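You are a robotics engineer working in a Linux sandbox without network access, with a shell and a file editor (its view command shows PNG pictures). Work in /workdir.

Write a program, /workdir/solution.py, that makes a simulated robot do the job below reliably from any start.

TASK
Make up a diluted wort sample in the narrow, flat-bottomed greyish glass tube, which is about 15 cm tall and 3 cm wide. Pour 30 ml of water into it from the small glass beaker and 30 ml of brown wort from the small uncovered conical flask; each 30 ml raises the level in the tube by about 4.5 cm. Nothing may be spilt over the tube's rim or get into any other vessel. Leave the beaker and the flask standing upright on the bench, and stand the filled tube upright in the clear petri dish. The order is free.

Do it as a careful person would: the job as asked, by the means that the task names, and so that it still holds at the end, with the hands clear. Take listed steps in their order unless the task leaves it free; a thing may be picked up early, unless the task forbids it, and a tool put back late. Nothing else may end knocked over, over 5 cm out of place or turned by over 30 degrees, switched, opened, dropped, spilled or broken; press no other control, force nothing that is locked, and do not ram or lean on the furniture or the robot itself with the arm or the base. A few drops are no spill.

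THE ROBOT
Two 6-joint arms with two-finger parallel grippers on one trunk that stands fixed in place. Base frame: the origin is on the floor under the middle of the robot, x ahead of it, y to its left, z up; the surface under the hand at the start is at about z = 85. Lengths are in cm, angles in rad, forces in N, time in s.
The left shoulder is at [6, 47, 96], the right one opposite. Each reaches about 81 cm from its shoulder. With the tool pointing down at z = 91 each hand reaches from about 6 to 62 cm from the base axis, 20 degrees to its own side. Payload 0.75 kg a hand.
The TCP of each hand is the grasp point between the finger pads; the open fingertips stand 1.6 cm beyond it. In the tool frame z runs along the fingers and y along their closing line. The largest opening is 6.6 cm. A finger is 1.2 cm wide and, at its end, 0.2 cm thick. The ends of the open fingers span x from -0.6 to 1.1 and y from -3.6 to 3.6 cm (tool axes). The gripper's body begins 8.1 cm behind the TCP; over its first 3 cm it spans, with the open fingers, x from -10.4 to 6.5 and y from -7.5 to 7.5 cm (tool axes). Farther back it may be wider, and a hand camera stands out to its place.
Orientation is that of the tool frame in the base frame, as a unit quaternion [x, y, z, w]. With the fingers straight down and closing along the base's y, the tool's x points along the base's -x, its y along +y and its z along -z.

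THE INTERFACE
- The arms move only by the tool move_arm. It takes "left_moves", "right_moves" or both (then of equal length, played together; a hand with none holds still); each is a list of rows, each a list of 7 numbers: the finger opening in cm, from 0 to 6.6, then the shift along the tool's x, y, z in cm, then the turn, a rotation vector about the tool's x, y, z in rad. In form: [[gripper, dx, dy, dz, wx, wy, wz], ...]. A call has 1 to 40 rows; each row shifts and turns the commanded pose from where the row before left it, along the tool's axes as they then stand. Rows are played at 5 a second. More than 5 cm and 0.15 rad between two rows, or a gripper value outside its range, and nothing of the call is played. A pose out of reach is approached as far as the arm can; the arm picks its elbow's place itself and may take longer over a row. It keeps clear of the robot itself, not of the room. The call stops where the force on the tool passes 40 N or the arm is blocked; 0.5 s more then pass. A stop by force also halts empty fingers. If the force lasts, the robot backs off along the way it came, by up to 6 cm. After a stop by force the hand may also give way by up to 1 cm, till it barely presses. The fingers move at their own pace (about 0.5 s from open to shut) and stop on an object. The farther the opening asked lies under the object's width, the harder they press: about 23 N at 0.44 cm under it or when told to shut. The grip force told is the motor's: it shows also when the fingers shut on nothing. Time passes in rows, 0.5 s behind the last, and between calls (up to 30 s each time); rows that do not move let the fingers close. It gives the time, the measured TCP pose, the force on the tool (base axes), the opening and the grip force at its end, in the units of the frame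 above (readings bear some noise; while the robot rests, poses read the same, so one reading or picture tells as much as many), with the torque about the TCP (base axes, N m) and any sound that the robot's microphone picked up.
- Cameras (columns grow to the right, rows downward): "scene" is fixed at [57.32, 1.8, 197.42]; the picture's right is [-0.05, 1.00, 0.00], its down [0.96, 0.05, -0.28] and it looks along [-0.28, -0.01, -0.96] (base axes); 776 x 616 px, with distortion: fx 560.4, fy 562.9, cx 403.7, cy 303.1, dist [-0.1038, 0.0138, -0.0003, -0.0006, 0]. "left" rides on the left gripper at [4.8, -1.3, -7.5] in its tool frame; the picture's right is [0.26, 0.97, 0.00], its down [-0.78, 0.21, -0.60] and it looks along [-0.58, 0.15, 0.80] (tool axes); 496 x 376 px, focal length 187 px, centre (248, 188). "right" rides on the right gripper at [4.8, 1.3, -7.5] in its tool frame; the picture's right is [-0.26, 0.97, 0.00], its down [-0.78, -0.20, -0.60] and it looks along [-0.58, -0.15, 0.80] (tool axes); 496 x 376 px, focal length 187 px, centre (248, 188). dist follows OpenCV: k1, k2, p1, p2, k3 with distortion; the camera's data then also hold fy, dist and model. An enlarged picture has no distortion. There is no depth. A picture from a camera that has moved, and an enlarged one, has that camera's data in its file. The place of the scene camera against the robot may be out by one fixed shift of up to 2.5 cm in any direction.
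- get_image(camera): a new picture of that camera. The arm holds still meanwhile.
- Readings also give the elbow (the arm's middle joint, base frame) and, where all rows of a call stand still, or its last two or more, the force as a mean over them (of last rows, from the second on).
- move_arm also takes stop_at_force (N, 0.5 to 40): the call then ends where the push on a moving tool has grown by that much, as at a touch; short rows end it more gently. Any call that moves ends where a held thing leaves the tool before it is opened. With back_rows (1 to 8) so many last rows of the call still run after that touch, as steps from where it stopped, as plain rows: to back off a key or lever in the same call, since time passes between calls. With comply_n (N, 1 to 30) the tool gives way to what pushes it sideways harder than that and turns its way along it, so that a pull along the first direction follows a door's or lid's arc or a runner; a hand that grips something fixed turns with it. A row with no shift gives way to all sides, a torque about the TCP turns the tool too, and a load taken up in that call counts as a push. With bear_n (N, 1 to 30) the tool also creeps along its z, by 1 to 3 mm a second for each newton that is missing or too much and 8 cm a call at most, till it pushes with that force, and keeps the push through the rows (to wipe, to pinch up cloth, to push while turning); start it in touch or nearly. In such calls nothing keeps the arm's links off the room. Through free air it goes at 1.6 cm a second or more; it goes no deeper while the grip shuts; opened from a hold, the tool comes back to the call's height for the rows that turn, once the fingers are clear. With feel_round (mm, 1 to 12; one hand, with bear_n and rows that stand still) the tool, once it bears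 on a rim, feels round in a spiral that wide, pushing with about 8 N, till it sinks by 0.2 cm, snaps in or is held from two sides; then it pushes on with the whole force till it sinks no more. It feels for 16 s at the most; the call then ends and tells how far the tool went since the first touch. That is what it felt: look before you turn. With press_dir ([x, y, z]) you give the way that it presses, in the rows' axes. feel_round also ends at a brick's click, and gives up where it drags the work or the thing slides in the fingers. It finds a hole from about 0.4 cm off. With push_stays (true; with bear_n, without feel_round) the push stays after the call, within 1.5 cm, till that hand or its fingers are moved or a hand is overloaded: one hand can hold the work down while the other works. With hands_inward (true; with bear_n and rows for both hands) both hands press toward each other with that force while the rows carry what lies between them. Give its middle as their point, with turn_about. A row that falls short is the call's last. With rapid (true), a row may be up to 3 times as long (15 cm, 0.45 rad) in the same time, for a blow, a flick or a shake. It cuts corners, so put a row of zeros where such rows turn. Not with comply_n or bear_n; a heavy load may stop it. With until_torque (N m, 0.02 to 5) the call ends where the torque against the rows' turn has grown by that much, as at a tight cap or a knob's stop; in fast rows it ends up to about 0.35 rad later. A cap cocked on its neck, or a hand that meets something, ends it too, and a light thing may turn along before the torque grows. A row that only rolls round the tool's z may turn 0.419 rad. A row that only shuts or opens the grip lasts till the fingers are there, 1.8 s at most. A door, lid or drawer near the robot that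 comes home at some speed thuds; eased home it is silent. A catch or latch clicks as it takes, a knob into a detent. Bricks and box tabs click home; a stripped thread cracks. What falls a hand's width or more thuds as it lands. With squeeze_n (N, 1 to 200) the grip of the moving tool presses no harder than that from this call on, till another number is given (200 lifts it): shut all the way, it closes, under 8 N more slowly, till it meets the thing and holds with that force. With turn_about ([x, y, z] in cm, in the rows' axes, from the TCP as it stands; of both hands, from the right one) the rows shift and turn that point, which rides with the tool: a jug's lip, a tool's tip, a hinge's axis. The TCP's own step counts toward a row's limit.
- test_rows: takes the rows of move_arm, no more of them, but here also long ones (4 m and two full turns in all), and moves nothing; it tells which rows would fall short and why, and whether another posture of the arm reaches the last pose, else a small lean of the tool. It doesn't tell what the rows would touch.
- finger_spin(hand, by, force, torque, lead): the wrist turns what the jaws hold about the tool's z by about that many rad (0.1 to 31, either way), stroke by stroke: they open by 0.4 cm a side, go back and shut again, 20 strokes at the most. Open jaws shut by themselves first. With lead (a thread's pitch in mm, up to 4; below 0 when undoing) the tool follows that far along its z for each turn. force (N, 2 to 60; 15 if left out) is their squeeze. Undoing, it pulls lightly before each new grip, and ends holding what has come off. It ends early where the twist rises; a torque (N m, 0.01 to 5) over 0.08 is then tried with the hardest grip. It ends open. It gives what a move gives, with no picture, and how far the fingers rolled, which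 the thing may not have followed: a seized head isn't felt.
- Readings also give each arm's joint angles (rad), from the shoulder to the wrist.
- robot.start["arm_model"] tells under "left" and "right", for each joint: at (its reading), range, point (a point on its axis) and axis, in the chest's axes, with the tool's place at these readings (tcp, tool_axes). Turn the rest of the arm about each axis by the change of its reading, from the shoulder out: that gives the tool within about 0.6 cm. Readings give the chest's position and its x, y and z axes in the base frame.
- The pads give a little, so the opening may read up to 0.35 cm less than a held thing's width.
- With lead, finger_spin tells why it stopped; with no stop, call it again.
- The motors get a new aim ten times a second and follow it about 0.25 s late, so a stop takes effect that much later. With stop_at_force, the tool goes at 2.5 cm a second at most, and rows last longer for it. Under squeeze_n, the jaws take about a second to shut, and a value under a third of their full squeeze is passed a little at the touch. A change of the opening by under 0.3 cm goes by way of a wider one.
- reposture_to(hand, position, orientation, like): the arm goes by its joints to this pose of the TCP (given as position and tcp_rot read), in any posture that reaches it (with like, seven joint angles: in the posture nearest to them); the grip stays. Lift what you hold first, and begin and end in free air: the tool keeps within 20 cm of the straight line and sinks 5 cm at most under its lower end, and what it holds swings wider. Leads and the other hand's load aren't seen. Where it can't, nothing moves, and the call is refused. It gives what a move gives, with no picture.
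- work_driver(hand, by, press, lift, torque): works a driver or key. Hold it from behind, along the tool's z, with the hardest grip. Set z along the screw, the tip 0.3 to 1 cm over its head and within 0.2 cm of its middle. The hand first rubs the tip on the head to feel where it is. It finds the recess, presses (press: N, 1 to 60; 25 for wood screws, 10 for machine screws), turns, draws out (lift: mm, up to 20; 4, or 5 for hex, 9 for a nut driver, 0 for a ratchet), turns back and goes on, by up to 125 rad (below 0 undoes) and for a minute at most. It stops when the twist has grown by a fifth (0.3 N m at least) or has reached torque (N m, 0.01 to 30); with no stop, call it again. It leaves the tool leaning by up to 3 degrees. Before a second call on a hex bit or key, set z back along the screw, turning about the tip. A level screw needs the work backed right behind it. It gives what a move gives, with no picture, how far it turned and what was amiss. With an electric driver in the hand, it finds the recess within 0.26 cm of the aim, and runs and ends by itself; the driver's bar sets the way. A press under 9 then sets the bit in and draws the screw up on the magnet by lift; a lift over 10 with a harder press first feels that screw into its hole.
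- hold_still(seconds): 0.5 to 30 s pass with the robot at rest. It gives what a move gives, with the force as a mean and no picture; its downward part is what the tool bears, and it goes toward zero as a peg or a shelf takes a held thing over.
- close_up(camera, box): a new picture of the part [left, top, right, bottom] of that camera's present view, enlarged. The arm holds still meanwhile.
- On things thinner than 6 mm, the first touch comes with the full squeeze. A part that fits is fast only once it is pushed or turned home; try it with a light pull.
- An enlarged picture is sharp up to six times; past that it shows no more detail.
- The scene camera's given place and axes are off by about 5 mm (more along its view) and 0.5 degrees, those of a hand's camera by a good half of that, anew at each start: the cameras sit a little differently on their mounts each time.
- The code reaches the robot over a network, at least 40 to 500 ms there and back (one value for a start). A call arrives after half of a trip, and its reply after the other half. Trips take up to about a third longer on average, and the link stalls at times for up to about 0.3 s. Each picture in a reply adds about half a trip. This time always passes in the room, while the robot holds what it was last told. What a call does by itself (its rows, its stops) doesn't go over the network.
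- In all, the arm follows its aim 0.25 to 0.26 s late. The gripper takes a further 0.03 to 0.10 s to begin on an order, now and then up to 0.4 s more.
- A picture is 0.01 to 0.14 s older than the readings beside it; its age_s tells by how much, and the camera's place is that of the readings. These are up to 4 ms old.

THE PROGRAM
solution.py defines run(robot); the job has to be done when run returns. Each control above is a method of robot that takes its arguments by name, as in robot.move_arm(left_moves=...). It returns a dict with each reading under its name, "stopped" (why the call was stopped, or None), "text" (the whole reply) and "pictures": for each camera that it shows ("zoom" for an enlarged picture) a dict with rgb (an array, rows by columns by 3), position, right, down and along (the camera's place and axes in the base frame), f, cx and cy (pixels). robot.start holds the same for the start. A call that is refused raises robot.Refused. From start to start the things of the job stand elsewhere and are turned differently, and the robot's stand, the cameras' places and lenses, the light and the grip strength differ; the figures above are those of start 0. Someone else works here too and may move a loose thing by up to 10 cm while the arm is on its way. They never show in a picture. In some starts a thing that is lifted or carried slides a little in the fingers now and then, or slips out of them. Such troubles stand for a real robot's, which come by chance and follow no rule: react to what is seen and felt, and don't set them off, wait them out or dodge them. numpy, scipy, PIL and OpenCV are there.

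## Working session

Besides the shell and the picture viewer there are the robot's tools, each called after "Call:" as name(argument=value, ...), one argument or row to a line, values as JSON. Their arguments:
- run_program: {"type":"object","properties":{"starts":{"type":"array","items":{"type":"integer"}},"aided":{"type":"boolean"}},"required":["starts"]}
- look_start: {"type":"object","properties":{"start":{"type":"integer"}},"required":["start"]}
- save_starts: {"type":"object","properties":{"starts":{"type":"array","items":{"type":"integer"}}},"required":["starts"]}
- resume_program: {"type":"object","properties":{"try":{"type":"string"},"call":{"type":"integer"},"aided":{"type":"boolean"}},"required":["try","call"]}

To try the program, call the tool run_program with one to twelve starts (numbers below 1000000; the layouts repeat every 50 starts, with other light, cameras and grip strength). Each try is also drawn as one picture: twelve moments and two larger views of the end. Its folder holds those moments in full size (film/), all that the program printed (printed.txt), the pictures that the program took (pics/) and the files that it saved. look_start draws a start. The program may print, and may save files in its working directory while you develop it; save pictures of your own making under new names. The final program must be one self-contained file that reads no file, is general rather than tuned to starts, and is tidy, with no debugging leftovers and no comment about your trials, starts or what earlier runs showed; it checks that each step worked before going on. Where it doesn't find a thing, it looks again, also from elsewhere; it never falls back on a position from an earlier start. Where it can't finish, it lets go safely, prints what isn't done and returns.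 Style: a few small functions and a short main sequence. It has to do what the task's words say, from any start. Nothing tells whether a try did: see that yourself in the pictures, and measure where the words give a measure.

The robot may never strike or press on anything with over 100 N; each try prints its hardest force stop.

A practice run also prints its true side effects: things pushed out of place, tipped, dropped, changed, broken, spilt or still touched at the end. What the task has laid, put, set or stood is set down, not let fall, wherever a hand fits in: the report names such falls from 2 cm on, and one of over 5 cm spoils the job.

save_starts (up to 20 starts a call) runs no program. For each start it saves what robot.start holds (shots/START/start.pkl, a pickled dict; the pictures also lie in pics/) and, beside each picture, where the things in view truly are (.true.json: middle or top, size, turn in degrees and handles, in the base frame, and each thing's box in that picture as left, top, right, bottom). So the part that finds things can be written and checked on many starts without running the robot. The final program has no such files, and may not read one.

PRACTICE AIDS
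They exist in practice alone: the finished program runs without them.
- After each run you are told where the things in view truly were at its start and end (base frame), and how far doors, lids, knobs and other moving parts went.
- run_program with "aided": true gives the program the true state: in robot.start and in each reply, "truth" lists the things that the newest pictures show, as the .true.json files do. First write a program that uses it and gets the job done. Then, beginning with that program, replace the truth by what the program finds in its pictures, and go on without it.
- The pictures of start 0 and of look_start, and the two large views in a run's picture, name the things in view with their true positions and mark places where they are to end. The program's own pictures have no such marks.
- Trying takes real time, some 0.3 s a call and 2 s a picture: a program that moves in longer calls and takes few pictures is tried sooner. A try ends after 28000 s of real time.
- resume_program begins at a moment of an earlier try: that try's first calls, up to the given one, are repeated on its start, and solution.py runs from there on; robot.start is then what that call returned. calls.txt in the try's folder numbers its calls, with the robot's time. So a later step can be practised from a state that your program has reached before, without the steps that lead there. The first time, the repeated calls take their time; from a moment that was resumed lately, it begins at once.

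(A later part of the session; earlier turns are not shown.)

View /workdir/m.png

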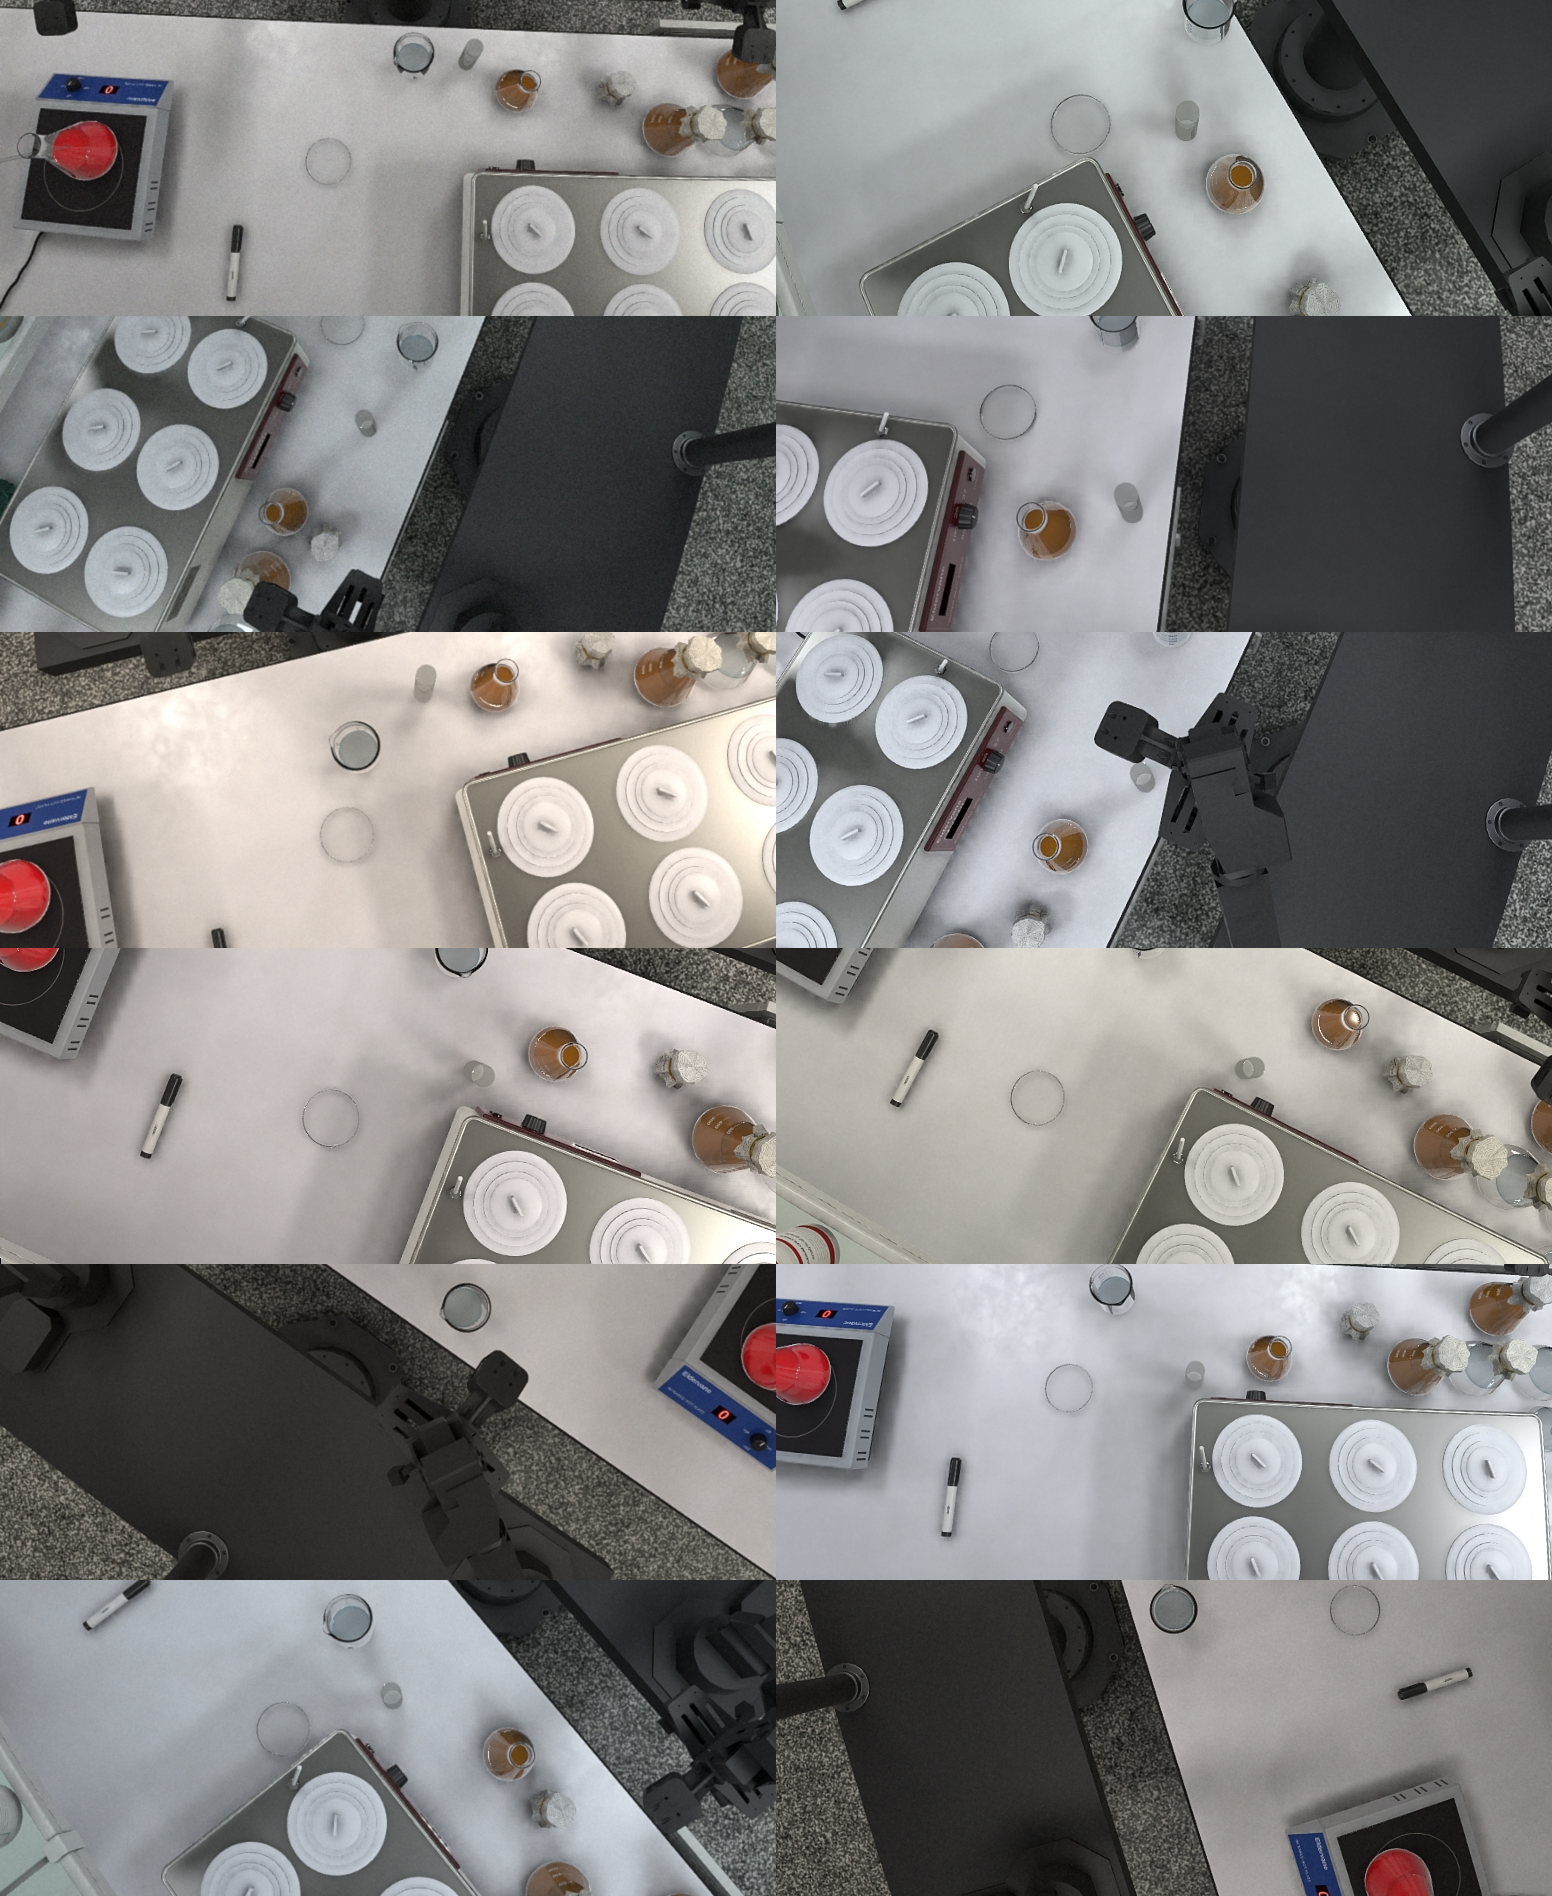

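```bash
cd /workdir; cat > cam.py <<'E'
import numpy as np, cv2, pickle, json
def project(p, P):
    P=np.asarray(P,float)-np.asarray(p['position'])
    z=P@np.asarray(p['along']); x=P@np.asarray(p['right'])/z; y=P@np.asarray(p['down'])/z
    if p.get('dist') is not None:
        k1,k2,p1,p2,k3=p['dist']; r=x*x+y*y; g=1+k1*r+k2*r*r+k3*r**3
        x,y=x*g+2*p1*x*y+p2*(r+2*x*x), y*g+p1*(r+2*y*y)+2*p2*x*y
    return np.stack([p['f']*x+p['cx'], p.get('fy',p['f'])*y+p['cy']],-1)
def load(s):
    d=pickle.load(open(f'shots/{s}/start.pkl','rb'))
    t=json.load(open(f'shots/{s}/pics/000_scene.true.json'))['things']
    return d,t
def top(p,z=85,x0=10,x1=90,y0=-60,y1=80,k=5.5):
    X,Y=np.meshgrid(np.arange(x0,x1,1/k),np.arange(y0,y1,1/k),indexing='ij')
    uv=project(p,np.stack([X,Y,np.full_like(X,z)],-1)).astype(np.float32)
    return cv2.remap(p['rgb'],uv[...,0],uv[...,1],cv2.INTER_LINEAR)
E
python3 -c "
from cam import *
for b in range(4):
    ims=[]
    for s in range(b*10,b*10+10):
        d,t=load(s); im=top(d['pictures']['scene'],k=5).copy(); cv2.putText(im,str(s),(5,25),0,1,(255,255,0),2); ims.append(im)
        print(s,d['left_position'],d['right_position'],d['left_tcp_rot'],d['chest position'],[ (a['top'],a['yaw']) for a in t if 'bench' in a['name']], d['pictures']['scene']['f'],d['pictures']['left']['f'],d['pictures']['scene']['rgb'].shape)
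    cv2.imwrite(f'm{b}.png',np.vstack([np.hstack(ims[i:i+2]) for i in range(0,10,2)])[...,::-1])
"
```

```text
0 [30.07, 47.01, 115.81] [30.07, -47.04, 115.81] [-0.002, 1.0, 0.0, -0.004] [-0.0, 0.0, 95.99] [([55.0, -30.0, 85.0], -180.0)] 560.4 186.9 (616, 776, 3)
1 [30.06, 46.95, 115.81] [30.04, -18.81, 120.72] [-0.001, 1.0, 0.0, -0.004] [0.01, -0.01, 96.0] [([60.0, -35.0, 85.0], 180.0)] 762.7 186.9 (616, 776, 3)
2 [30.05, 46.96, 115.77] [30.05, -47.01, 115.8] [0.0, 1.0, 0.001, -0.004] [0.0, 0.01, 96.0] [([55.0, -30.0, 85.0], -180.0)] 570.7 186.9 (616, 776, 3)
3 [30.03, 47.02, 115.79] [30.03, -46.97, 115.8] [0.001, 1.0, -0.001, -0.004] [0.0, -0.01, 96.0] [([55.0, -30.0, 85.0], -180.0)] 714.9 186.9 (616, 776, 3)
4 [30.09, 47.02, 115.83] [27.92, -21.82, 120.75] [0.001, 1.0, 0.001, -0.003] [0.0, 0.0, 95.99] [([55.0, -35.0, 85.0], -180.0)] 658.9 186.9 (616, 776, 3)
5 [29.95, 18.93, 120.72] [30.05, -46.99, 115.82] [0.001, 1.0, 0.004, -0.004] [-0.01, 0.0, 95.99] [([60.0, -25.0, 85.0], -180.0)] 632.5 186.9 (616, 776, 3)
6 [30.02, 46.99, 115.78] [27.48, -22.44, 120.75] [-0.001, 1.0, 0.001, -0.004] [-0.0, -0.02, 96.0] [([55.0, -40.0, 85.0], -180.0)] 731.5 186.9 (616, 776, 3)
7 [30.06, 46.95, 115.79] [30.05, -47.04, 115.84] [-0.001, 1.0, 0.0, -0.004] [-0.01, 0.01, 96.01] [([55.0, -30.0, 85.0], -180.0)] 700.2 186.9 (616, 776, 3)
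8 [30.04, 46.99, 115.78] [24.97, -14.85, 120.71] [0.002, 1.0, 0.001, -0.004] [-0.01, -0.0, 95.99] [([60.0, -30.0, 85.0], 180.0)] 672.4 186.9 (616, 776, 3)
9 [30.08, 47.0, 115.78] [29.98, -18.89, 120.77] [0.001, 1.0, -0.001, -0.004] [0.0, -0.01, 96.01] [([55.0, -35.0, 85.0], 180.0)] 595.3 186.9 (616, 776, 3)
10 [30.03, 47.04, 115.81] [30.08, -46.99, 115.82] [0.0, 1.0, 0.0, -0.004] [0.01, 0.0, 96.01] [([60.0, -25.0, 85.0], -180.0)] 673.1 186.9 (616, 776, 3)
11 [30.06, 47.05, 115.86] [30.08, -47.05, 115.77] [0.001, 1.0, -0.002, -0.003] [0.01, -0.02, 96.02] [([60.0, -30.0, 85.0], -180.0)] 670.2 186.9 (616, 776, 3)
12 [30.01, 47.02, 115.76] [30.07, -47.03, 115.82] [0.001, 1.0, 0.0, -0.004] [0.0, 0.02, 96.0] [([55.0, -30.0, 85.0], -180.0)] 596.5 186.9 (616, 776, 3)
13 [30.02, 46.99, 115.76] [27.67, -22.16, 120.73] [-0.001, 1.0, 0.0, -0.004] [0.02, -0.01, 96.02] [([55.0, -35.0, 85.0], -180.0)] 653.0 186.9 (616, 776, 3)
14 [30.03, 46.95, 115.79] [30.06, -47.0, 115.86] [0.0, 1.0, 0.0, -0.003] [0.0, -0.0, 95.99] [([55.0, -30.0, 85.0], -180.0)] 555.5 186.9 (616, 776, 3)
15 [30.02, 47.01, 115.83] [30.59, -17.98, 120.67] [-0.001, 1.0, 0.002, -0.004] [-0.01, 0.0, 96.0] [([55.0, -30.0, 85.0], 180.0)] 675.4 186.9 (616, 776, 3)
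16 [25.03, 33.55, 120.81] [30.03, -47.03, 115.8] [0.001, 1.0, 0.003, -0.003] [0.01, -0.01, 96.0] [([50.0, 5.0, 85.0], -180.0)] 677.3 186.9 (616, 776, 3)
17 [30.04, 47.03, 115.78] [30.04, -47.07, 115.83] [0.001, 1.0, 0.0, -0.004] [-0.01, -0.01, 96.0] [([55.0, -30.0, 85.0], -180.0)] 752.0 186.9 (616, 776, 3)
18 [30.05, 47.05, 115.78] [30.07, -46.99, 115.89] [0.0, 1.0, -0.001, -0.004] [-0.0, -0.01, 96.0] [([55.0, -30.0, 85.0], -180.0)] 587.0 186.9 (616, 776, 3)
19 [30.02, 46.97, 115.83] [30.02, -47.04, 115.86] [-0.001, 1.0, 0.001, -0.003] [0.02, 0.0, 95.99] [([55.0, -35.0, 85.0], -180.0)] 552.6 186.9 (616, 776, 3)
20 [30.05, 46.96, 115.79] [30.05, -47.06, 115.87] [-0.001, 1.0, 0.001, -0.003] [-0.01, 0.01, 96.01] [([55.0, -30.0, 85.0], -180.0)] 733.2 186.9 (616, 776, 3)
21 [30.06, 46.94, 115.82] [30.52, -18.09, 120.64] [-0.001, 1.0, 0.001, -0.004] [0.0, 0.0, 95.99] [([55.0, -30.0, 85.0], 180.0)] 765.6 186.9 (616, 776, 3)
22 [30.05, 46.95, 115.83] [29.9, -19.01, 120.74] [-0.001, 1.0, 0.0, -0.004] [-0.0, -0.02, 96.01] [([55.0, -40.0, 85.0], 180.0)] 708.4 186.9 (616, 776, 3)
23 [24.92, 14.82, 120.73] [30.04, -47.02, 115.83] [0.001, 1.0, 0.004, -0.003] [-0.0, -0.01, 96.01] [([55.0, -20.0, 85.0], -180.0)] 619.7 186.9 (616, 776, 3)
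24 [30.04, 47.03, 115.81] [24.75, -15.16, 120.72] [0.001, 1.0, 0.0, -0.003] [-0.01, 0.0, 95.99] [([55.0, -35.0, 85.0], 180.0)] 651.1 186.9 (616, 776, 3)
25 [30.07, 47.03, 115.78] [30.06, -47.04, 115.81] [0.001, 1.0, -0.001, -0.004] [0.01, -0.01, 96.01] [([55.0, -30.0, 85.0], -180.0)] 632.8 186.9 (616, 776, 3)
26 [30.04, 46.94, 115.83] [29.92, -19.07, 120.72] [0.0, 1.0, 0.0, -0.003] [-0.01, 0.01, 96.01] [([55.0, -35.0, 85.0], 180.0)] 653.5 186.9 (616, 776, 3)
27 [30.05, 47.04, 115.83] [30.08, -47.05, 115.81] [0.001, 1.0, 0.0, -0.003] [0.0, 0.02, 96.0] [([60.0, -35.0, 85.0], -180.0)] 559.5 186.9 (616, 776, 3)
28 [30.04, 46.94, 115.79] [30.22, -18.62, 120.67] [0.0, 1.0, 0.0, -0.004] [-0.01, -0.01, 95.99] [([55.0, -35.0, 85.0], 180.0)] 707.7 186.9 (616, 776, 3)
29 [30.05, 46.96, 115.78] [27.31, -22.53, 120.79] [0.0, 1.0, 0.001, -0.004] [-0.0, -0.01, 96.01] [([55.0, -40.0, 85.0], -180.0)] 678.4 186.9 (616, 776, 3)
30 [30.02, 46.96, 115.84] [30.03, -47.03, 115.83] [0.0, 1.0, 0.002, -0.003] [0.01, 0.01, 96.0] [([55.0, -25.0, 85.0], -180.0)] 536.4 186.9 (616, 776, 3)
31 [30.02, 46.99, 115.8] [30.03, -47.0, 115.8] [-0.001, 1.0, 0.001, -0.004] [0.0, 0.01, 96.0] [([55.0, -30.0, 85.0], -180.0)] 675.6 186.9 (616, 776, 3)
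32 [30.05, 46.96, 115.74] [30.06, -46.98, 115.81] [-0.001, 1.0, 0.0, -0.005] [-0.0, 0.01, 96.0] [([55.0, -30.0, 85.0], -180.0)] 554.1 186.9 (616, 776, 3)
33 [29.99, 47.05, 115.8] [30.04, -47.06, 115.78] [0.001, 1.0, 0.0, -0.003] [-0.02, -0.02, 95.99] [([55.0, -30.0, 85.0], -180.0)] 742.3 186.9 (616, 776, 3)
34 [30.03, 18.91, 120.78] [30.06, -47.04, 115.8] [0.0, 1.0, 0.003, -0.003] [-0.01, 0.01, 95.99] [([60.0, -25.0, 85.0], -180.0)] 595.5 186.9 (616, 776, 3)
35 [30.07, 47.01, 115.8] [29.78, -19.33, 120.78] [-0.002, 1.0, 0.0, -0.002] [0.01, -0.01, 95.98] [([55.0, -35.0, 85.0], -180.0)] 765.6 186.9 (616, 776, 3)
36 [30.02, 47.03, 115.8] [24.81, -15.04, 120.73] [0.002, 1.0, 0.0, -0.003] [0.02, 0.0, 95.99] [([55.0, -30.0, 85.0], 180.0)] 632.3 186.9 (616, 776, 3)
37 [30.07, 46.98, 115.84] [30.53, -18.01, 120.63] [0.0, 1.0, 0.001, -0.003] [-0.01, 0.01, 96.01] [([60.0, -35.0, 85.0], 180.0)] 653.2 186.9 (616, 776, 3)
38 [30.03, 47.03, 115.81] [28.91, -20.56, 120.76] [-0.001, 1.0, 0.001, -0.003] [-0.0, -0.01, 96.01] [([55.0, -40.0, 85.0], 180.0)] 680.2 186.9 (616, 776, 3)
39 [30.04, 46.99, 115.83] [30.03, -47.02, 115.8] [-0.001, 1.0, 0.001, -0.003] [-0.01, -0.0, 96.0] [([55.0, -30.0, 85.0], -180.0)] 701.0 186.9 (616, 776, 3)
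```

View /workdir/m1.png

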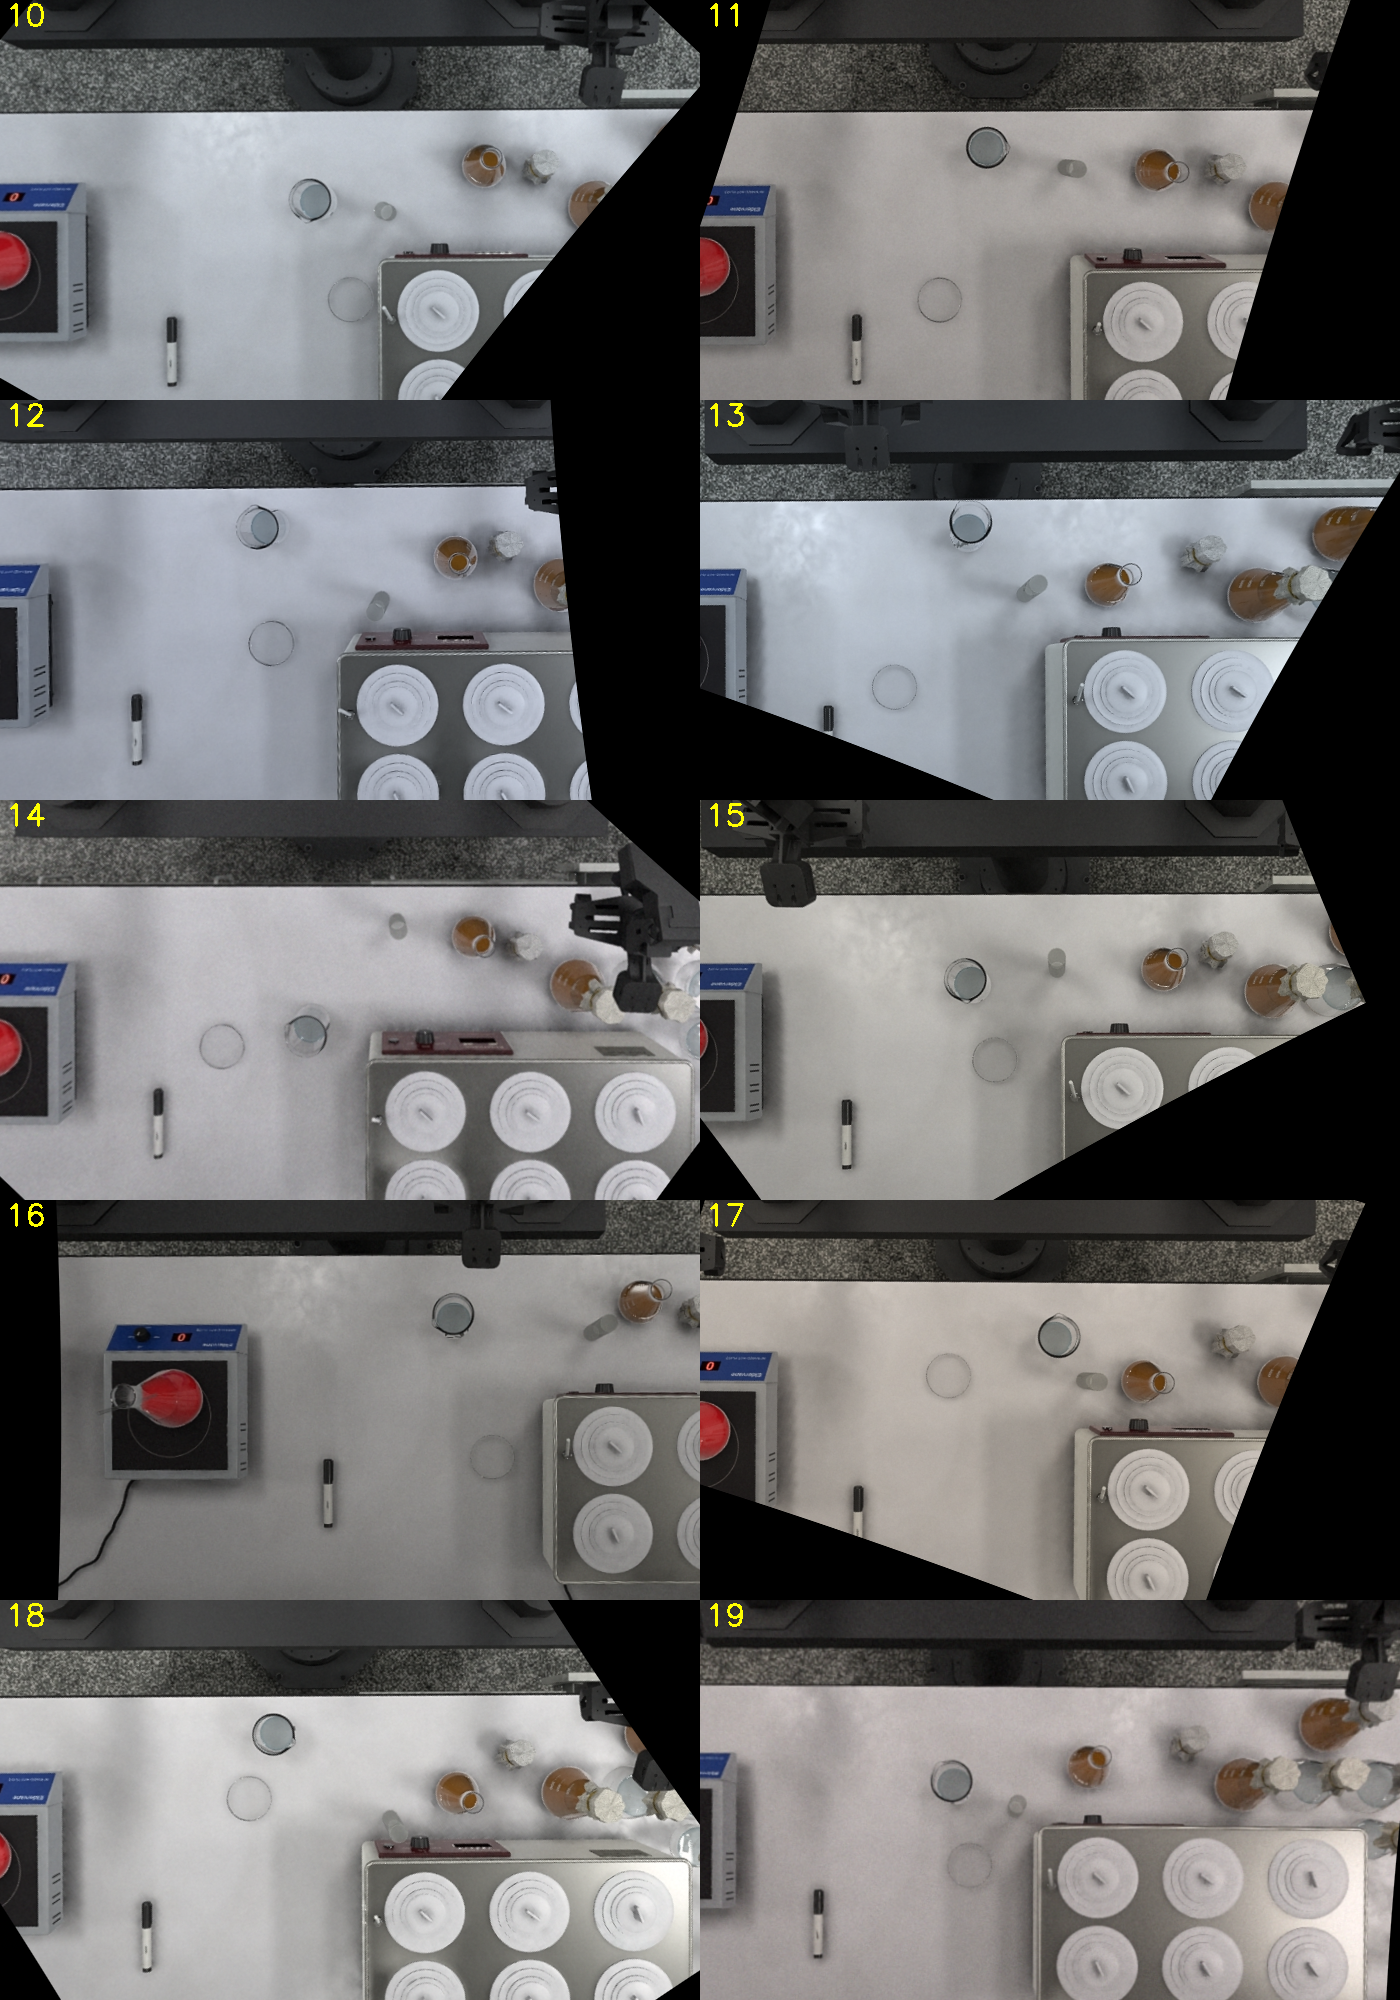

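```bash
cd /workdir; cat > solution.py <<'E'
import numpy as np, pickle, os, sys, time
from scipy.spatial.transform import Rotation as Rot
def run(robot):
    print(os.getcwd(), os.listdir('.'))
    s=robot.start
    print(s.keys()); print(s['truth'])
    T=s['truth']
    T=T if isinstance(T,list) else T
    import json
    boxes={'b':[394,332,434,379],'t':[458,338,484,371],'f':[495,369,541,413],'d':[305,438,352,485]}
    for k,b in boxes.items():
        cx,cy=(b[0]+b[2])/2,(b[1]+b[3])/2
        t=time.time()
        r=robot.close_up(camera='scene',box=[cx-64,cy-51,cx+64,cy+51])
        print(time.time()-t, r['text'], {a:(b if a!='rgb' else b.shape) for a,b in r['pictures']['zoom'].items()}, list(r['pictures']))
    def show(r):
        print(r['clock'],r['right_position'],r['right_tcp_rot'],r['right_joint angles'],r['right_contact_force'],r['stopped'],list(r['pictures']))
    for i in range(3):
        t=time.time();r=robot.move_arm(right_moves=[[6.6,0,0,0,0,0,0]]); show(r); print(time.time()-t)
    print(r['text'])
    r=robot.move_arm(right_moves=[[6.6,0,2,0,0,0,0]]*10); show(r)
    for i in range(3):
        r=robot.move_arm(right_moves=[[6.6,0,0,0,0,0,0]]); show(r)
    for i in range(8):
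        r=robot.move_arm(right_moves=[[6.6,0,0.1,0,0,0,0]]); show(r)
    for i in range(8):
        r=robot.move_arm(right_moves=[[6.6,0,0,0,0,0,0.005]]); show(r)
    for i in range(8):
        r=robot.move_arm(right_moves=[[6.6,0,0,0,0,-0.005,0]]); show(r)
    r=robot.hold_still(seconds=1); show(r); print(r['text'])
    r=robot.test_rows(right_moves=[[6.6,0,40,0,0,0,0],[6.6,-40,0,0,0,0,0]]); print(r)
    r=robot.get_image(camera='right'); print(r['text'], r.get('truth'))
E
```

```text
(no output)
```

Call:
run_program(
  starts=[0],
  aided=true,
)

```text
start 0: the program ran to its end; ended at 30 s after 38 calls; force stops 0; side effects: none; picture: runs/003_start0/film.png
truly, at the start (base frame, cm): small beaker middle [35.2, 1.8, 89.8], turned 123.0 degrees; comparison tube middle [34.9, 12.5, 92.5], turned -115.0 degrees; culture bench top [55.0, -30.0, 85.0], turned -180.0 degrees; small wort flask middle [40.4, 22.5, 92.1], turned 70.0 degrees; petri dish middle [55.5, -13.8, 85.7], turned -137.0 degrees; paper cover middle [47.2, 53.0, 101.0], turned -177.0 degrees; paper cover middle [35.5, 69.6, 101.3], turned -177.0 degrees; paper cover middle [39.3, 42.3, 89.3], turned 180.0 degrees; paper cover middle [47.1, 64.5, 100.9], turned -155.0 degrees; thin glass rod middle [56.9, -55.8, 109.2], turned 180.0 degrees; large wort flask middle [47.2, 53.0, 93.8], turned -177.0 degrees; indicator flask middle [56.4, -56.0, 104.5], turned 180.0 degrees; hot plate dial middle [44.4, -63.5, 93.1], turned to 0.0 degrees (shut 0.0, open 270.0); large wort flask middle [35.5, 69.6, 93.8], turned -177.0 degrees; large water flask middle [47.1, 64.5, 93.8], turned -155.0 degrees; bath lid middle [64.8, 39.5, 104.4], turned -126.0 degrees
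truly, at the end (base frame, cm): small beaker middle [35.2, 1.8, 89.8], turned 123.0 degrees; comparison tube middle [34.9, 12.5, 92.5], turned -115.0 degrees; culture bench top [55.0, -30.0, 85.0], turned -180.0 degrees; small wort flask middle [40.4, 22.5, 92.1], turned 70.0 degrees; petri dish middle [55.5, -13.8, 85.7], turned -137.0 degrees; paper cover middle [47.2, 53.0, 101.0], turned -177.0 degrees; paper cover middle [35.5, 69.6, 101.3], turned -177.0 degrees; paper cover middle [39.3, 42.3, 89.3], turned 180.0 degrees; paper cover middle [47.1, 64.5, 100.9], turned -155.0 degrees; large wort flask middle [47.2, 53.0, 93.8], turned -177.0 degrees; large wort flask middle [35.5, 69.6, 93.8], turned -177.0 degrees; large water flask middle [47.1, 64.5, 93.8], turned -155.0 degrees; bath lid middle [64.8, 39.5, 104.4], turned -126.0 degrees; bath ring middle [64.8, 39.5, 103.2], turned -180.0 degrees; paper cover middle [47.4, 77.5, 100.9], turned -157.0 degrees; bath lid middle [64.8, 57.1, 104.4], turned -160.0 degrees
truly, parts that move: hot plate dial turns from 0 (shut) to 270 (open) degrees: 0 at the start, 0 to 0 on the way, 0 at the end
aw': -180.0, 'tilt': 0, 'foot_top_z': [102.6, 103.9]}, {'name': 'paper cover', 'centre': [47.4, 77.5, 100.9], 'size': [5.0, 5.0, 4.6], 'yaw': -157.0, 'tilt': 0, 'foot_top_z': [98.6, 103.2]}, {'name': 'bath lid', 'centre': [64.8, 57.1, 104.4], 'size': [6.8, 6.8, 1.9], 'yaw': -160.0, 'tilt': 0, 'foot_top_z': [103.5, 105.4]}], 'pictures': {}}
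taken [{'name': 'small beaker', 'centre': [35.2, 1.8, 89.8], 'size': [7.7, 7.5, 9.6], 'yaw': 123.0, 'tilt': 0, 'foot_top_z': [85.0, 94.6]}, {'name': 'comparison tube', 'centre': [34.9, 12.5, 92.5], 'size': [3.2, 3.2, 15.0], 'yaw': -115.0, 'tilt': 0, 'foot_top_z': [85.0, 100.0]}, {'name': 'culture bench', 'top': [55.0, -30.0, 85.0], 'size': [50.0, 250.0], 'yaw': -180.0}, {'name': 'small wort flask', 'centre': [40.4, 22.5, 92.1], 'size': [8.5, 8.5, 14.2], 'yaw': 70.0, 'tilt': 0, 'foot_top_z': [85.0, 99.2]}, {'name': 'petri dish', 'centre': [55.5, -13.8, 85.7], 'size': [8.8, 8.8, 1.4], 'yaw': -137.0, 'tilt': 0, 'foot_top_z': [85.0, 86.4]}, {'name': 'paper cover', 'centre': [47.2, 53.0, 101.0], 'size': [5.0, 5.0, 4.9], 'yaw': -177.0, 'tilt': 0, 'foot_top_z': [98.6, 103.5]}, {'name': 'paper cover', 'centre': [35.5, 69.6, 101.3], 'size': [5.0, 5.0, 5.4], 'yaw': -177.0, 'tilt': 0, 'foot_top_z': [98.6, 104.0]}, {'name': 'paper cover', 'centre': [39.3, 42.3, 89.3], 'size': [4.7, 4.7, 5.0], 'yaw': 180.0, 'tilt': 10, 'foot_top_z': [86.3, 92.4]}, {'name': 'paper cover', 'centre': [47.1, 64.5, 100.9], 'size': [5.0, 5.0, 4.6], 'yaw': -155.0, 'tilt': 0, 'foot_top_z': [98.6, 103.2]}, {'name': 'large wort flask', 'centre': [47.2, 53.0, 93.8], 'size': [10.5, 10.5, 17.6], 'yaw': -177.0, 'tilt': 0, 'foot_top_z': [85.0, 102.6]}, {'name': 'large wort flask', 'centre': [35.5, 69.6, 93.8], 'size': [10.5, 10.5, 17.6], 'yaw': -177.0, 'tilt': 0, 'foot_top_z': [85.0, 102.6]}, {'name': 'large water flask', 'centre': [47.1, 64.5, 93.8], 'size': [10.5, 10.5, 17.6], 'yaw': -155.0, 'tilt': 0, 'foot_top_z': [85.0, 102.6]}, {'name': 'bath lid', 'centre': [64.8, 39.5, 104.4], 'size': [6.8, 6.8, 1.9], 'yaw': -126.0, 'tilt': 0, 'foot_top_z': [103.5, 105.4]}, {'name': 'bath ring', 'centre': [64.8, 39.5, 103.2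], 'size': [13.8, 13.8, 1.3], 'yaw': -180.0, 'tilt': 0, 'foot_top_z': [102.6, 103.9]}, {'name': 'paper cover', 'centre': [47.4, 77.5, 100.9], 'size': [5.0, 5.0, 4.6], 'yaw': -157.0, 'tilt': 0, 'foot_top_z': [98.6, 103.2]}, {'name': 'bath lid', 'centre': [64.8, 57.1, 104.4], 'size': [6.8, 6.8, 1.9], 'yaw': -160.0, 'tilt': 0, 'foot_top_z': [103.5, 105.4]}]
```

```bash
cd /workdir; ls runs/003_start0 runs/003_start0/*/; cut -c1-700 runs/003_start0/printed.txt; head -20 runs/003_start0/calls.txt
```

```text
runs/003_start0:
calls.txt
film
film.png
pics
printed.txt
solution.py

runs/003_start0/film/:
00_0s.png
01_6s.png
02_6s.png
03_11s.png
04_11s.png
05_17s.png
06_17s.png
07_23s.png
08_23s.png
09_29s.png
10_29s.png
11_30s.png

runs/003_start0/pics/:
000_left.json
000_left.png
000_right.json
000_right.png
000_scene.json
000_scene.png
001_zoom.json
001_zoom.png
002_zoom.json
002_zoom.png
003_zoom.json
003_zoom.png
004_zoom.json
004_zoom.png
043_right.json
043_right.png
/workdir/runs/003_start0 ['.link', 'solution.py', 'printed.txt', 'pics']
dict_keys(['stopped', 'text', 'clock', 'left_position', 'left_tcp_rot', 'left_contact_force', 'left_wrist_torque', 'left_grip_width', 'left_gripper_force', 'left_joint angles', 'left_elbow', 'right_position', 'right_tcp_rot', 'right_contact_force', 'right_wrist_torque', 'right_grip_width', 'right_gripper_force', 'right_joint angles', 'right_elbow', 'chest position', 'chest axes', 'truth', 'pictures', 'arm_model'])
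[{'name': 'small beaker', 'centre': [35.2, 1.8, 89.8], 'size': [7.7, 7.5, 9.6], 'yaw': 123.0, 'tilt': 0, 'foot_top_z': [85.0, 94.6]}, {'name': 'comparison tube', 'centre': [34.9, 12.5, 92.5], 'size': [3.2, 3.2, 15.0], 'yaw': -115.0, 'tilt': 0, 'foot_top_z': [85.0, 100.0]}, {'name': 'culture bench', 'top': [55.0, -30.0, 85.0], 'size': [50.0, 250.0], 'yaw': -180.0}, {'name': 'small wort flask', 'centre': [40.4, 22.5, 92.1], 'size': [8.5, 8.5, 14.2], 'yaw': 70.0, 'tilt': 0, 'foot_top_z': [85.0, 99.2]}, {'name': 'petri dish', 'centre': [55.5, -13.8, 85.7], 'size': [8.8, 8.8, 1.4], 'yaw': -137.0, 'tilt': 0, 'foot_top_z': [85.0, 86.4]}, {'name': 'paper cover', 'centre': [47.2, 53.0, 101.0], 'size'
1.3959462642669678 6.03 times; it has an f, cx and cy of its own {'position': array([ 57.32,   1.8 , 197.42]), 'right': array([-0.047 ,  0.9989,  0.    ]), 'down': array([ 0.9586,  0.0451, -0.281 ]), 'along': array([-0.2807, -0.0132, -0.9597]), 'f': 3377.0, 'cx': 325.1, 'cy': -8.4, 'age_s': 0.087, 'rgb': (616, 776, 3)} ['zoom']
1.1646537780761719 6.00 times; it has an f, cx and cy of its own {'position': array([ 57.32,   1.8 , 197.42]), 'right': array([-0.047 ,  0.9989,  0.    ]), 'down': array([ 0.9586,  0.0451, -0.281 ]), 'along': array([-0.2807, -0.0132, -0.9597]), 'f': 3363.3, 'cx': -20.1, 'cy': -2.2, 'age_s': 0.066, 'rgb': (616, 776, 3)} ['zoom']
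1.0849530696868896 5.92 times; it has an f, cx and cy of its own {'position': array([ 57.32,   1.8 , 197.42]), 'right': array([-0.047 ,  0.9989,  0.    ]), 'down': array([ 0.9586,  0.0451, -0.281 ]), 'along': array([-0.2807, -0.0132, -0.9597]), 'f': 3315.9, 'cx': -298.2, 'cy': -217.6, 'age_s': 0.102, 'rgb': (616, 776, 3)} ['zoom']
0.9702730178833008 5.83 times; it has an f, cx and cy of its own {'position': array([ 57.32,   1.8 , 197.42]), 'right': array([-0.047 ,  0.9989,  0.    ]), 'down': array([ 0.9586,  0.0451, -0.281 ]), 'along': array([-0.2807, -0.0132, -0.9597]), 'f': 3265.0, 'cx': 834.7, 'cy': -625.5, 'age_s': 0.082, 'rgb': (616, 776, 3)} ['zoom']
1.5 [30.07, -47.04, 115.81] [0.002, 1.0, -0.001, -0.003] [0.0, -0.335, 0.0, 1.583, -0.002, 1.901, 0.002] [-0.4, -0.5, -1.5] None []
0.8659603595733643
2.3 [30.07, -47.04, 115.81] [0.002, 1.0, -0.001, -0.003] [0.0, -0.335, 0.0, 1.583, -0.002, 1.901, 0.002] [-0.1, -0.8, -0.9] None []
0.8149561882019043
3.1 [30.06, -47.05, 115.81] [0.002, 1.0, -0.001, -0.003] [0.0, -0.335, 0.0, 1.583, -0.002, 1.901, 0.002] [-0.5, -0.4, -1.8] None []
0.9667057991027832
clock: 3.1
left_position: [30.06, 47.01, 115.81]
left_tcp_rot: [-0.002, 1.0, 0.0, -0.004]
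left_contact_force: [-1.1, 0.4, -0.8]
left_mean force: [-0.48, 0.25, -1.36]
left_wrist_torque: [-0.01, -0.26, -0.02]
left_grip_width: 6.59
left_gripper_force: 0.0
left_joint angles: [0.0, -0.335, 0.0, 1.585, 0.0, 1.901, 0.003]
left_elbow: [1.7, 47.0, 126.3]
right_position: [30.06, -47.05, 115.81]
right_tcp_rot: [0.002, 1.0, -0.001, -0.003]
right_contact_force: [-0.5, -0.4, -1.8]
right_mean force: [-0.67, 0.19, -1.4]
right_wrist_torque: [0.01, -0.27, 0.03]
right_grip_width: 6.59
right_gripper_force: 0.0
right_joint angles: [0.0, -0.335, 0.0, 1.583, -0.002, 1.901, 0.002]
right_elbow: [1.8, -47.0, 126.3]
right joints allow a turn about the tool's z of: [2.967, -2.967]
chest position: [-0.0, 0.0, 95.99]
chest axes: [[1.0, 0.0, 0.0], [0.0, 1.0, 0.0], [0.0, 0.0, 1.0]]
5.8 [30.01, -27.22, 115.7] [0.002, 1.0, -0.004, -0.004] [0.689, -0.105, 0.0, 1.363, -0.002, 1.895, 0.693] [-9.2, -8.5, -11.8] None []
6.6 [30.0, -27.1, 115.72] [0.002, 1.0, -0.004, -0.004] [0.693, -0.101, 0.0, 1.36, -0.002, 1.895, 0.695] [-8.3, -8.7, -12.1] None []
7.4 [30.01, -27.09, 115.73] [0.002, 1.0, -0.004, -0.004] [0.693, -0.101, 0.0, 1.358, -0.002, 1.895, 0.695] [-9.2, -7.0, -10.6] None []
8.2 [30.01, -27.09, 115.75] [0.002, 1.0, -0.004, -0.004] [0.693, -0.101, 0.0, 1.358, -0.002, 1.895, 0.695] [-7.8, -7.5, -10.0] None []
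9.0 [30.0, -27.01, 115.74] [0.002, 1.0, -0.004, -0.004] [0.695, -0.101, 0.0, 1.358, -0.002, 1.895, 0.698] [-7.2, -6.4, -7.6] None []
9.8 [30.08, -26.93, 115.75] [0.002, 1.0, -0.004, -0.004] [0.696, -0.096, 0.0, 1.353, -0.002, 1.895, 0.698] [-8.4, -9.7, -12.1] None []
10.6 [30.07, -26.81, 115.74] [0.001, 1.0, -0.004, -0.003] [0.7, -0.094, 0.0, 1.351, -0.002, 1.897, 0.7] [-8.8, -9.0, -12.8] None []
11.4 [30.01, -26.73, 115.76] [0.001, 1.0, -0.004, -0.004] [0.702, -0.094, 0.0, 1.349, -0.002, 1.897, 0.703] [-6.9, -7.4, -6.9] None []
12.3 [30.03, -26.66, 115.66] [0.001, 1.0, -0.005, -0.004] [0.703, -0.091, 0.0, 1.349, -0.002, 1.897, 0.705] [-8.7, -8.9, -10.9] None []
13.1 [29.97, -26.57, 115.68] [0.001, 1.0, -0.005, -0.004] [0.707, -0.091, 0.0, 1.349, -0.002, 1.897, 0.707] [-8.8, -8.7, -10.6] None []
13.9 [30.03, -26.39, 115.72] [0.001, 1.0, -0.004, -0.004] [0.71, -0.086, 0.0, 1.342, -0.002, 1.897, 0.71] [-8.5, -9.0, -12.5] None []
14.8 [30.01, -26.32, 115.71] [0.002, 1.0, -0.004, -0.004] [0.712, -0.084, 0.0, 1.34, -0.002, 1.897, 0.714] [-9.3, -8.9, -12.7] None []
15.6 [30.01, -26.3, 115.73] [0.002, 1.0, -0.004, -0.004] [0.712, -0.084, 0.0, 1.34, -0.002, 1.897, 0.714] [-9.2, -7.5, -10.9] None []
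16.4 [30.04, -26.28, 115.74] [0.004, 1.0, -0.004, -0.003] [0.712, -0.084, 0.0, 1.339, -0.002, 1.897, 0.721] [-10.6, -8.1, -12.2] None []
17.2 [30.04, -26.27, 115.75] [0.009, 1.0, -0.004, -0.003] [0.712, -0.084, 0.0, 1.337, -0.002, 1.897, 0.73] [-2.8, -4.5, -1.7] None []
18.0 [30.05, -26.27, 115.75] [0.009, 1.0, -0.004, -0.003] [0.712, -0.084, 0.0, 1.337, -0.002, 1.897, 0.73] [-2.9, -4.6, -1.6] None []
18.8 [30.07, -26.24, 115.76] [0.011, 1.0, -0.004, -0.003] [0.712, -0.084, 0.0, 1.337, -0.002, 1.897, 0.735] [-2.1, -1.0, 1.2] None []
19.7 [30.07, -26.24, 115.76] [0.014, 1.0, -0.004, -0.003] [0.712, -0.084, 0.0, 1.337, -0.002, 1.897, 0.74] [-5.2, -5.1, -6.9] None []
20.5 [30.08, -26.24, 115.76] [0.016, 1.0, -0.003, -0.003] [0.712, -0.082, 0.0, 1.337, -0.002, 1.897, 0.745] [-2.8, -1.5, 1.2] None []
21.3 [30.08, -26.24, 115.76] [0.02, 1.0, -0.004, -0.003] [0.712, -0.082, 0.0, 1.337, -0.002, 1.897, 0.75] [-2.4, 0.0, 0.0] None []
22.1 [30.18, -26.24, 115.73] [0.02, 1.0, -0.003, 0.0] [0.712, -0.082, 0.0, 1.337, -0.005, 1.892, 0.75] [4.7, 2.7, 8.2] None []
22.9 [30.19, -26.24, 115.72] [0.02, 1.0, -0.003, 0.0] [0.712, -0.082, 0.0, 1.337, -0.005, 1.892, 0.75] [4.5, 3.8, 7.6] None []
23.7 [30.21, -26.21, 115.71] [0.021, 1.0, -0.004, 0.002] [0.716, -0.082, 0.0, 1.339, -0.009, 1.89, 0.754] [4.2, 4.0, 7.3] None []
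24.6 [30.24, -26.14, 115.67] [0.021, 1.0, -0.005, 0.004] [0.719, -0.082, 0.0, 1.339, -0.014, 1.887, 0.756] [6.6, 4.2, 9.7] None []
25.4 [30.22, -26.08, 115.57] [0.021, 1.0, -0.007, 0.006] [0.724, -0.082, 0.0, 1.344, -0.019, 1.883, 0.759] [5.7, 4.5, 5.6] None []
26.2 [30.29, -26.02, 115.43] [0.021, 1.0, -0.01, 0.009] [0.73, -0.082, 0.0, 1.347, -0.028, 1.876, 0.761] [9.1, 7.0, 8.9] None []
27.0 [30.28, -26.02, 115.42] [0.021, 1.0, -0.01, 0.009] [0.73, -0.082, 0.0, 1.349, -0.028, 1.876, 0.761] [5.0, 4.4, 4.8] None []
27.9 [30.36, -26.0, 115.36] [0.021, 1.0, -0.01, 0.011] [0.73, -0.082, 0.0, 1.351, -0.03, 1.871, 0.763] [10.1, 7.8, 10.9] None []
29.5 [30.35, -26.01, 115.35] [0.021, 1.0, -0.01, 0.011] [0.73, -0.084, 0.0, 1.353, -0.03, 1.869, 0.763] [8.5, 8.0, 9.9] None []
clock: 29.5
left_position: [30.03, 47.0, 115.82]
left_tcp_rot: [-0.002, 1.0, 0.0, -0.004]
left_contact_force: [-0.2, -0.2, -0.5]
left_mean force: [-0.15, 0.13, -0.29]
left_wrist_torque: [0.02, -0.04, -0.01]
left_grip_width: 6.59
left_gripper_force: 0.1
left_joint angles: [0.0, -0.335, 0.0, 1.583, 0.0, 1.904, 0.003]
left_elbow: [1.81, 47.01, 126.31]
right_position: [30.35, -26.01, 115.35]
right_tcp_rot: [0.021, 1.0, -0.01, 0.011]
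right_contact_force: [8.5, 8.0, 9.9]
right_mean force: [9.43, 8.07, 9.96]
right_wrist_torque: [-0.23, 0.34, -0.03]
right_grip_width: 6.59
right_gripper_force: 0.1
right_joint angles: [0.73, -0.084, 0.0, 1.353, -0.03, 1.869, 0.763]
right_elbow: [8.62, -44.69, 126.38]
chest position: [-0.0, 0.0, 95.99]
chest axes: [[1.0, 0.0, 0.0], [0.0, 1.0, 0.0], [0.0, 0.0, 1.0]]
{'stopped': None, 'text': 'right hand would fall short: row 1, 2 (row 1: joint 5 at its end (1 is at the shoulder); short by 22.1 cm and 0.0 rad; no clear posture reaches the last pose from here)', 'right hand would fall short': 'row 1, 2 (row 1: joint 5 at its end (1 is at the shoulder); short by 22.1 cm and 0.0 rad; no clear posture reaches the last pose from here)', 'truth': [{'name': 'small beaker', 'centre': [35.2, 1.8, 89.8], 'size': [7.7, 7.5, 9.6], 'yaw': 123.0, 'tilt': 0, 'foot_top_z': [85.0, 94.6]}, {'name': 'comparison tube', 'centre': [34.9, 12.5, 92.5], 'size': [3.2, 3.2, 15.0], 'yaw': -115.0, 'tilt': 0, 'foot_top_z': [85.0, 100.0]}, {'name': 'culture bench', 'top': [55.0, -30.0
taken [{'name': 'small beaker', 'centre': [35.2, 1.8, 89.8], 'size': [7.7, 7.5, 9.6], 'yaw': 123.0, 'tilt': 0, 'foot_top_z': [85.0, 94.6]}, {'name': 'comparison tube', 'centre': [34.9, 12.5, 92.5], 'size': [3.2, 3.2, 15.0], 'yaw': -115.0, 'tilt': 0, 'foot_top_z': [85.0, 100.0]}, {'name': 'culture bench', 'top': [55.0, -30.0, 85.0], 'size': [50.0, 250.0], 'yaw': -180.0}, {'name': 'small wort flask', 'centre': [40.4, 22.5, 92.1], 'size': [8.5, 8.5, 14.2], 'yaw': 70.0, 'tilt': 0, 'foot_top_z': [85.0, 99.2]}, {'name': 'petri dish', 'centre': [55.5, -13.8, 85.7], 'size': [8.8, 8.8, 1.4], 'yaw': -137.0, 'tilt': 0, 'foot_top_z': [85.0, 86.4]}, {'name': 'paper cover', 'centre': [47.2, 53.0, 101.0], 
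1 0.1 s close_up
2 0.3 s close_up
3 0.5 s close_up
4 0.6 s close_up
5 1.5 s move_arm
6 2.3 s move_arm
7 3.1 s move_arm
8 5.8 s move_arm
9 6.6 s move_arm
10 7.4 s move_arm
11 8.2 s move_arm
12 9.0 s move_arm
13 9.8 s move_arm
14 10.6 s move_arm
15 11.4 s move_arm
16 12.3 s move_arm
17 13.1 s move_arm
18 13.9 s move_arm
19 14.8 s move_arm
20 15.6 s move_arm
```

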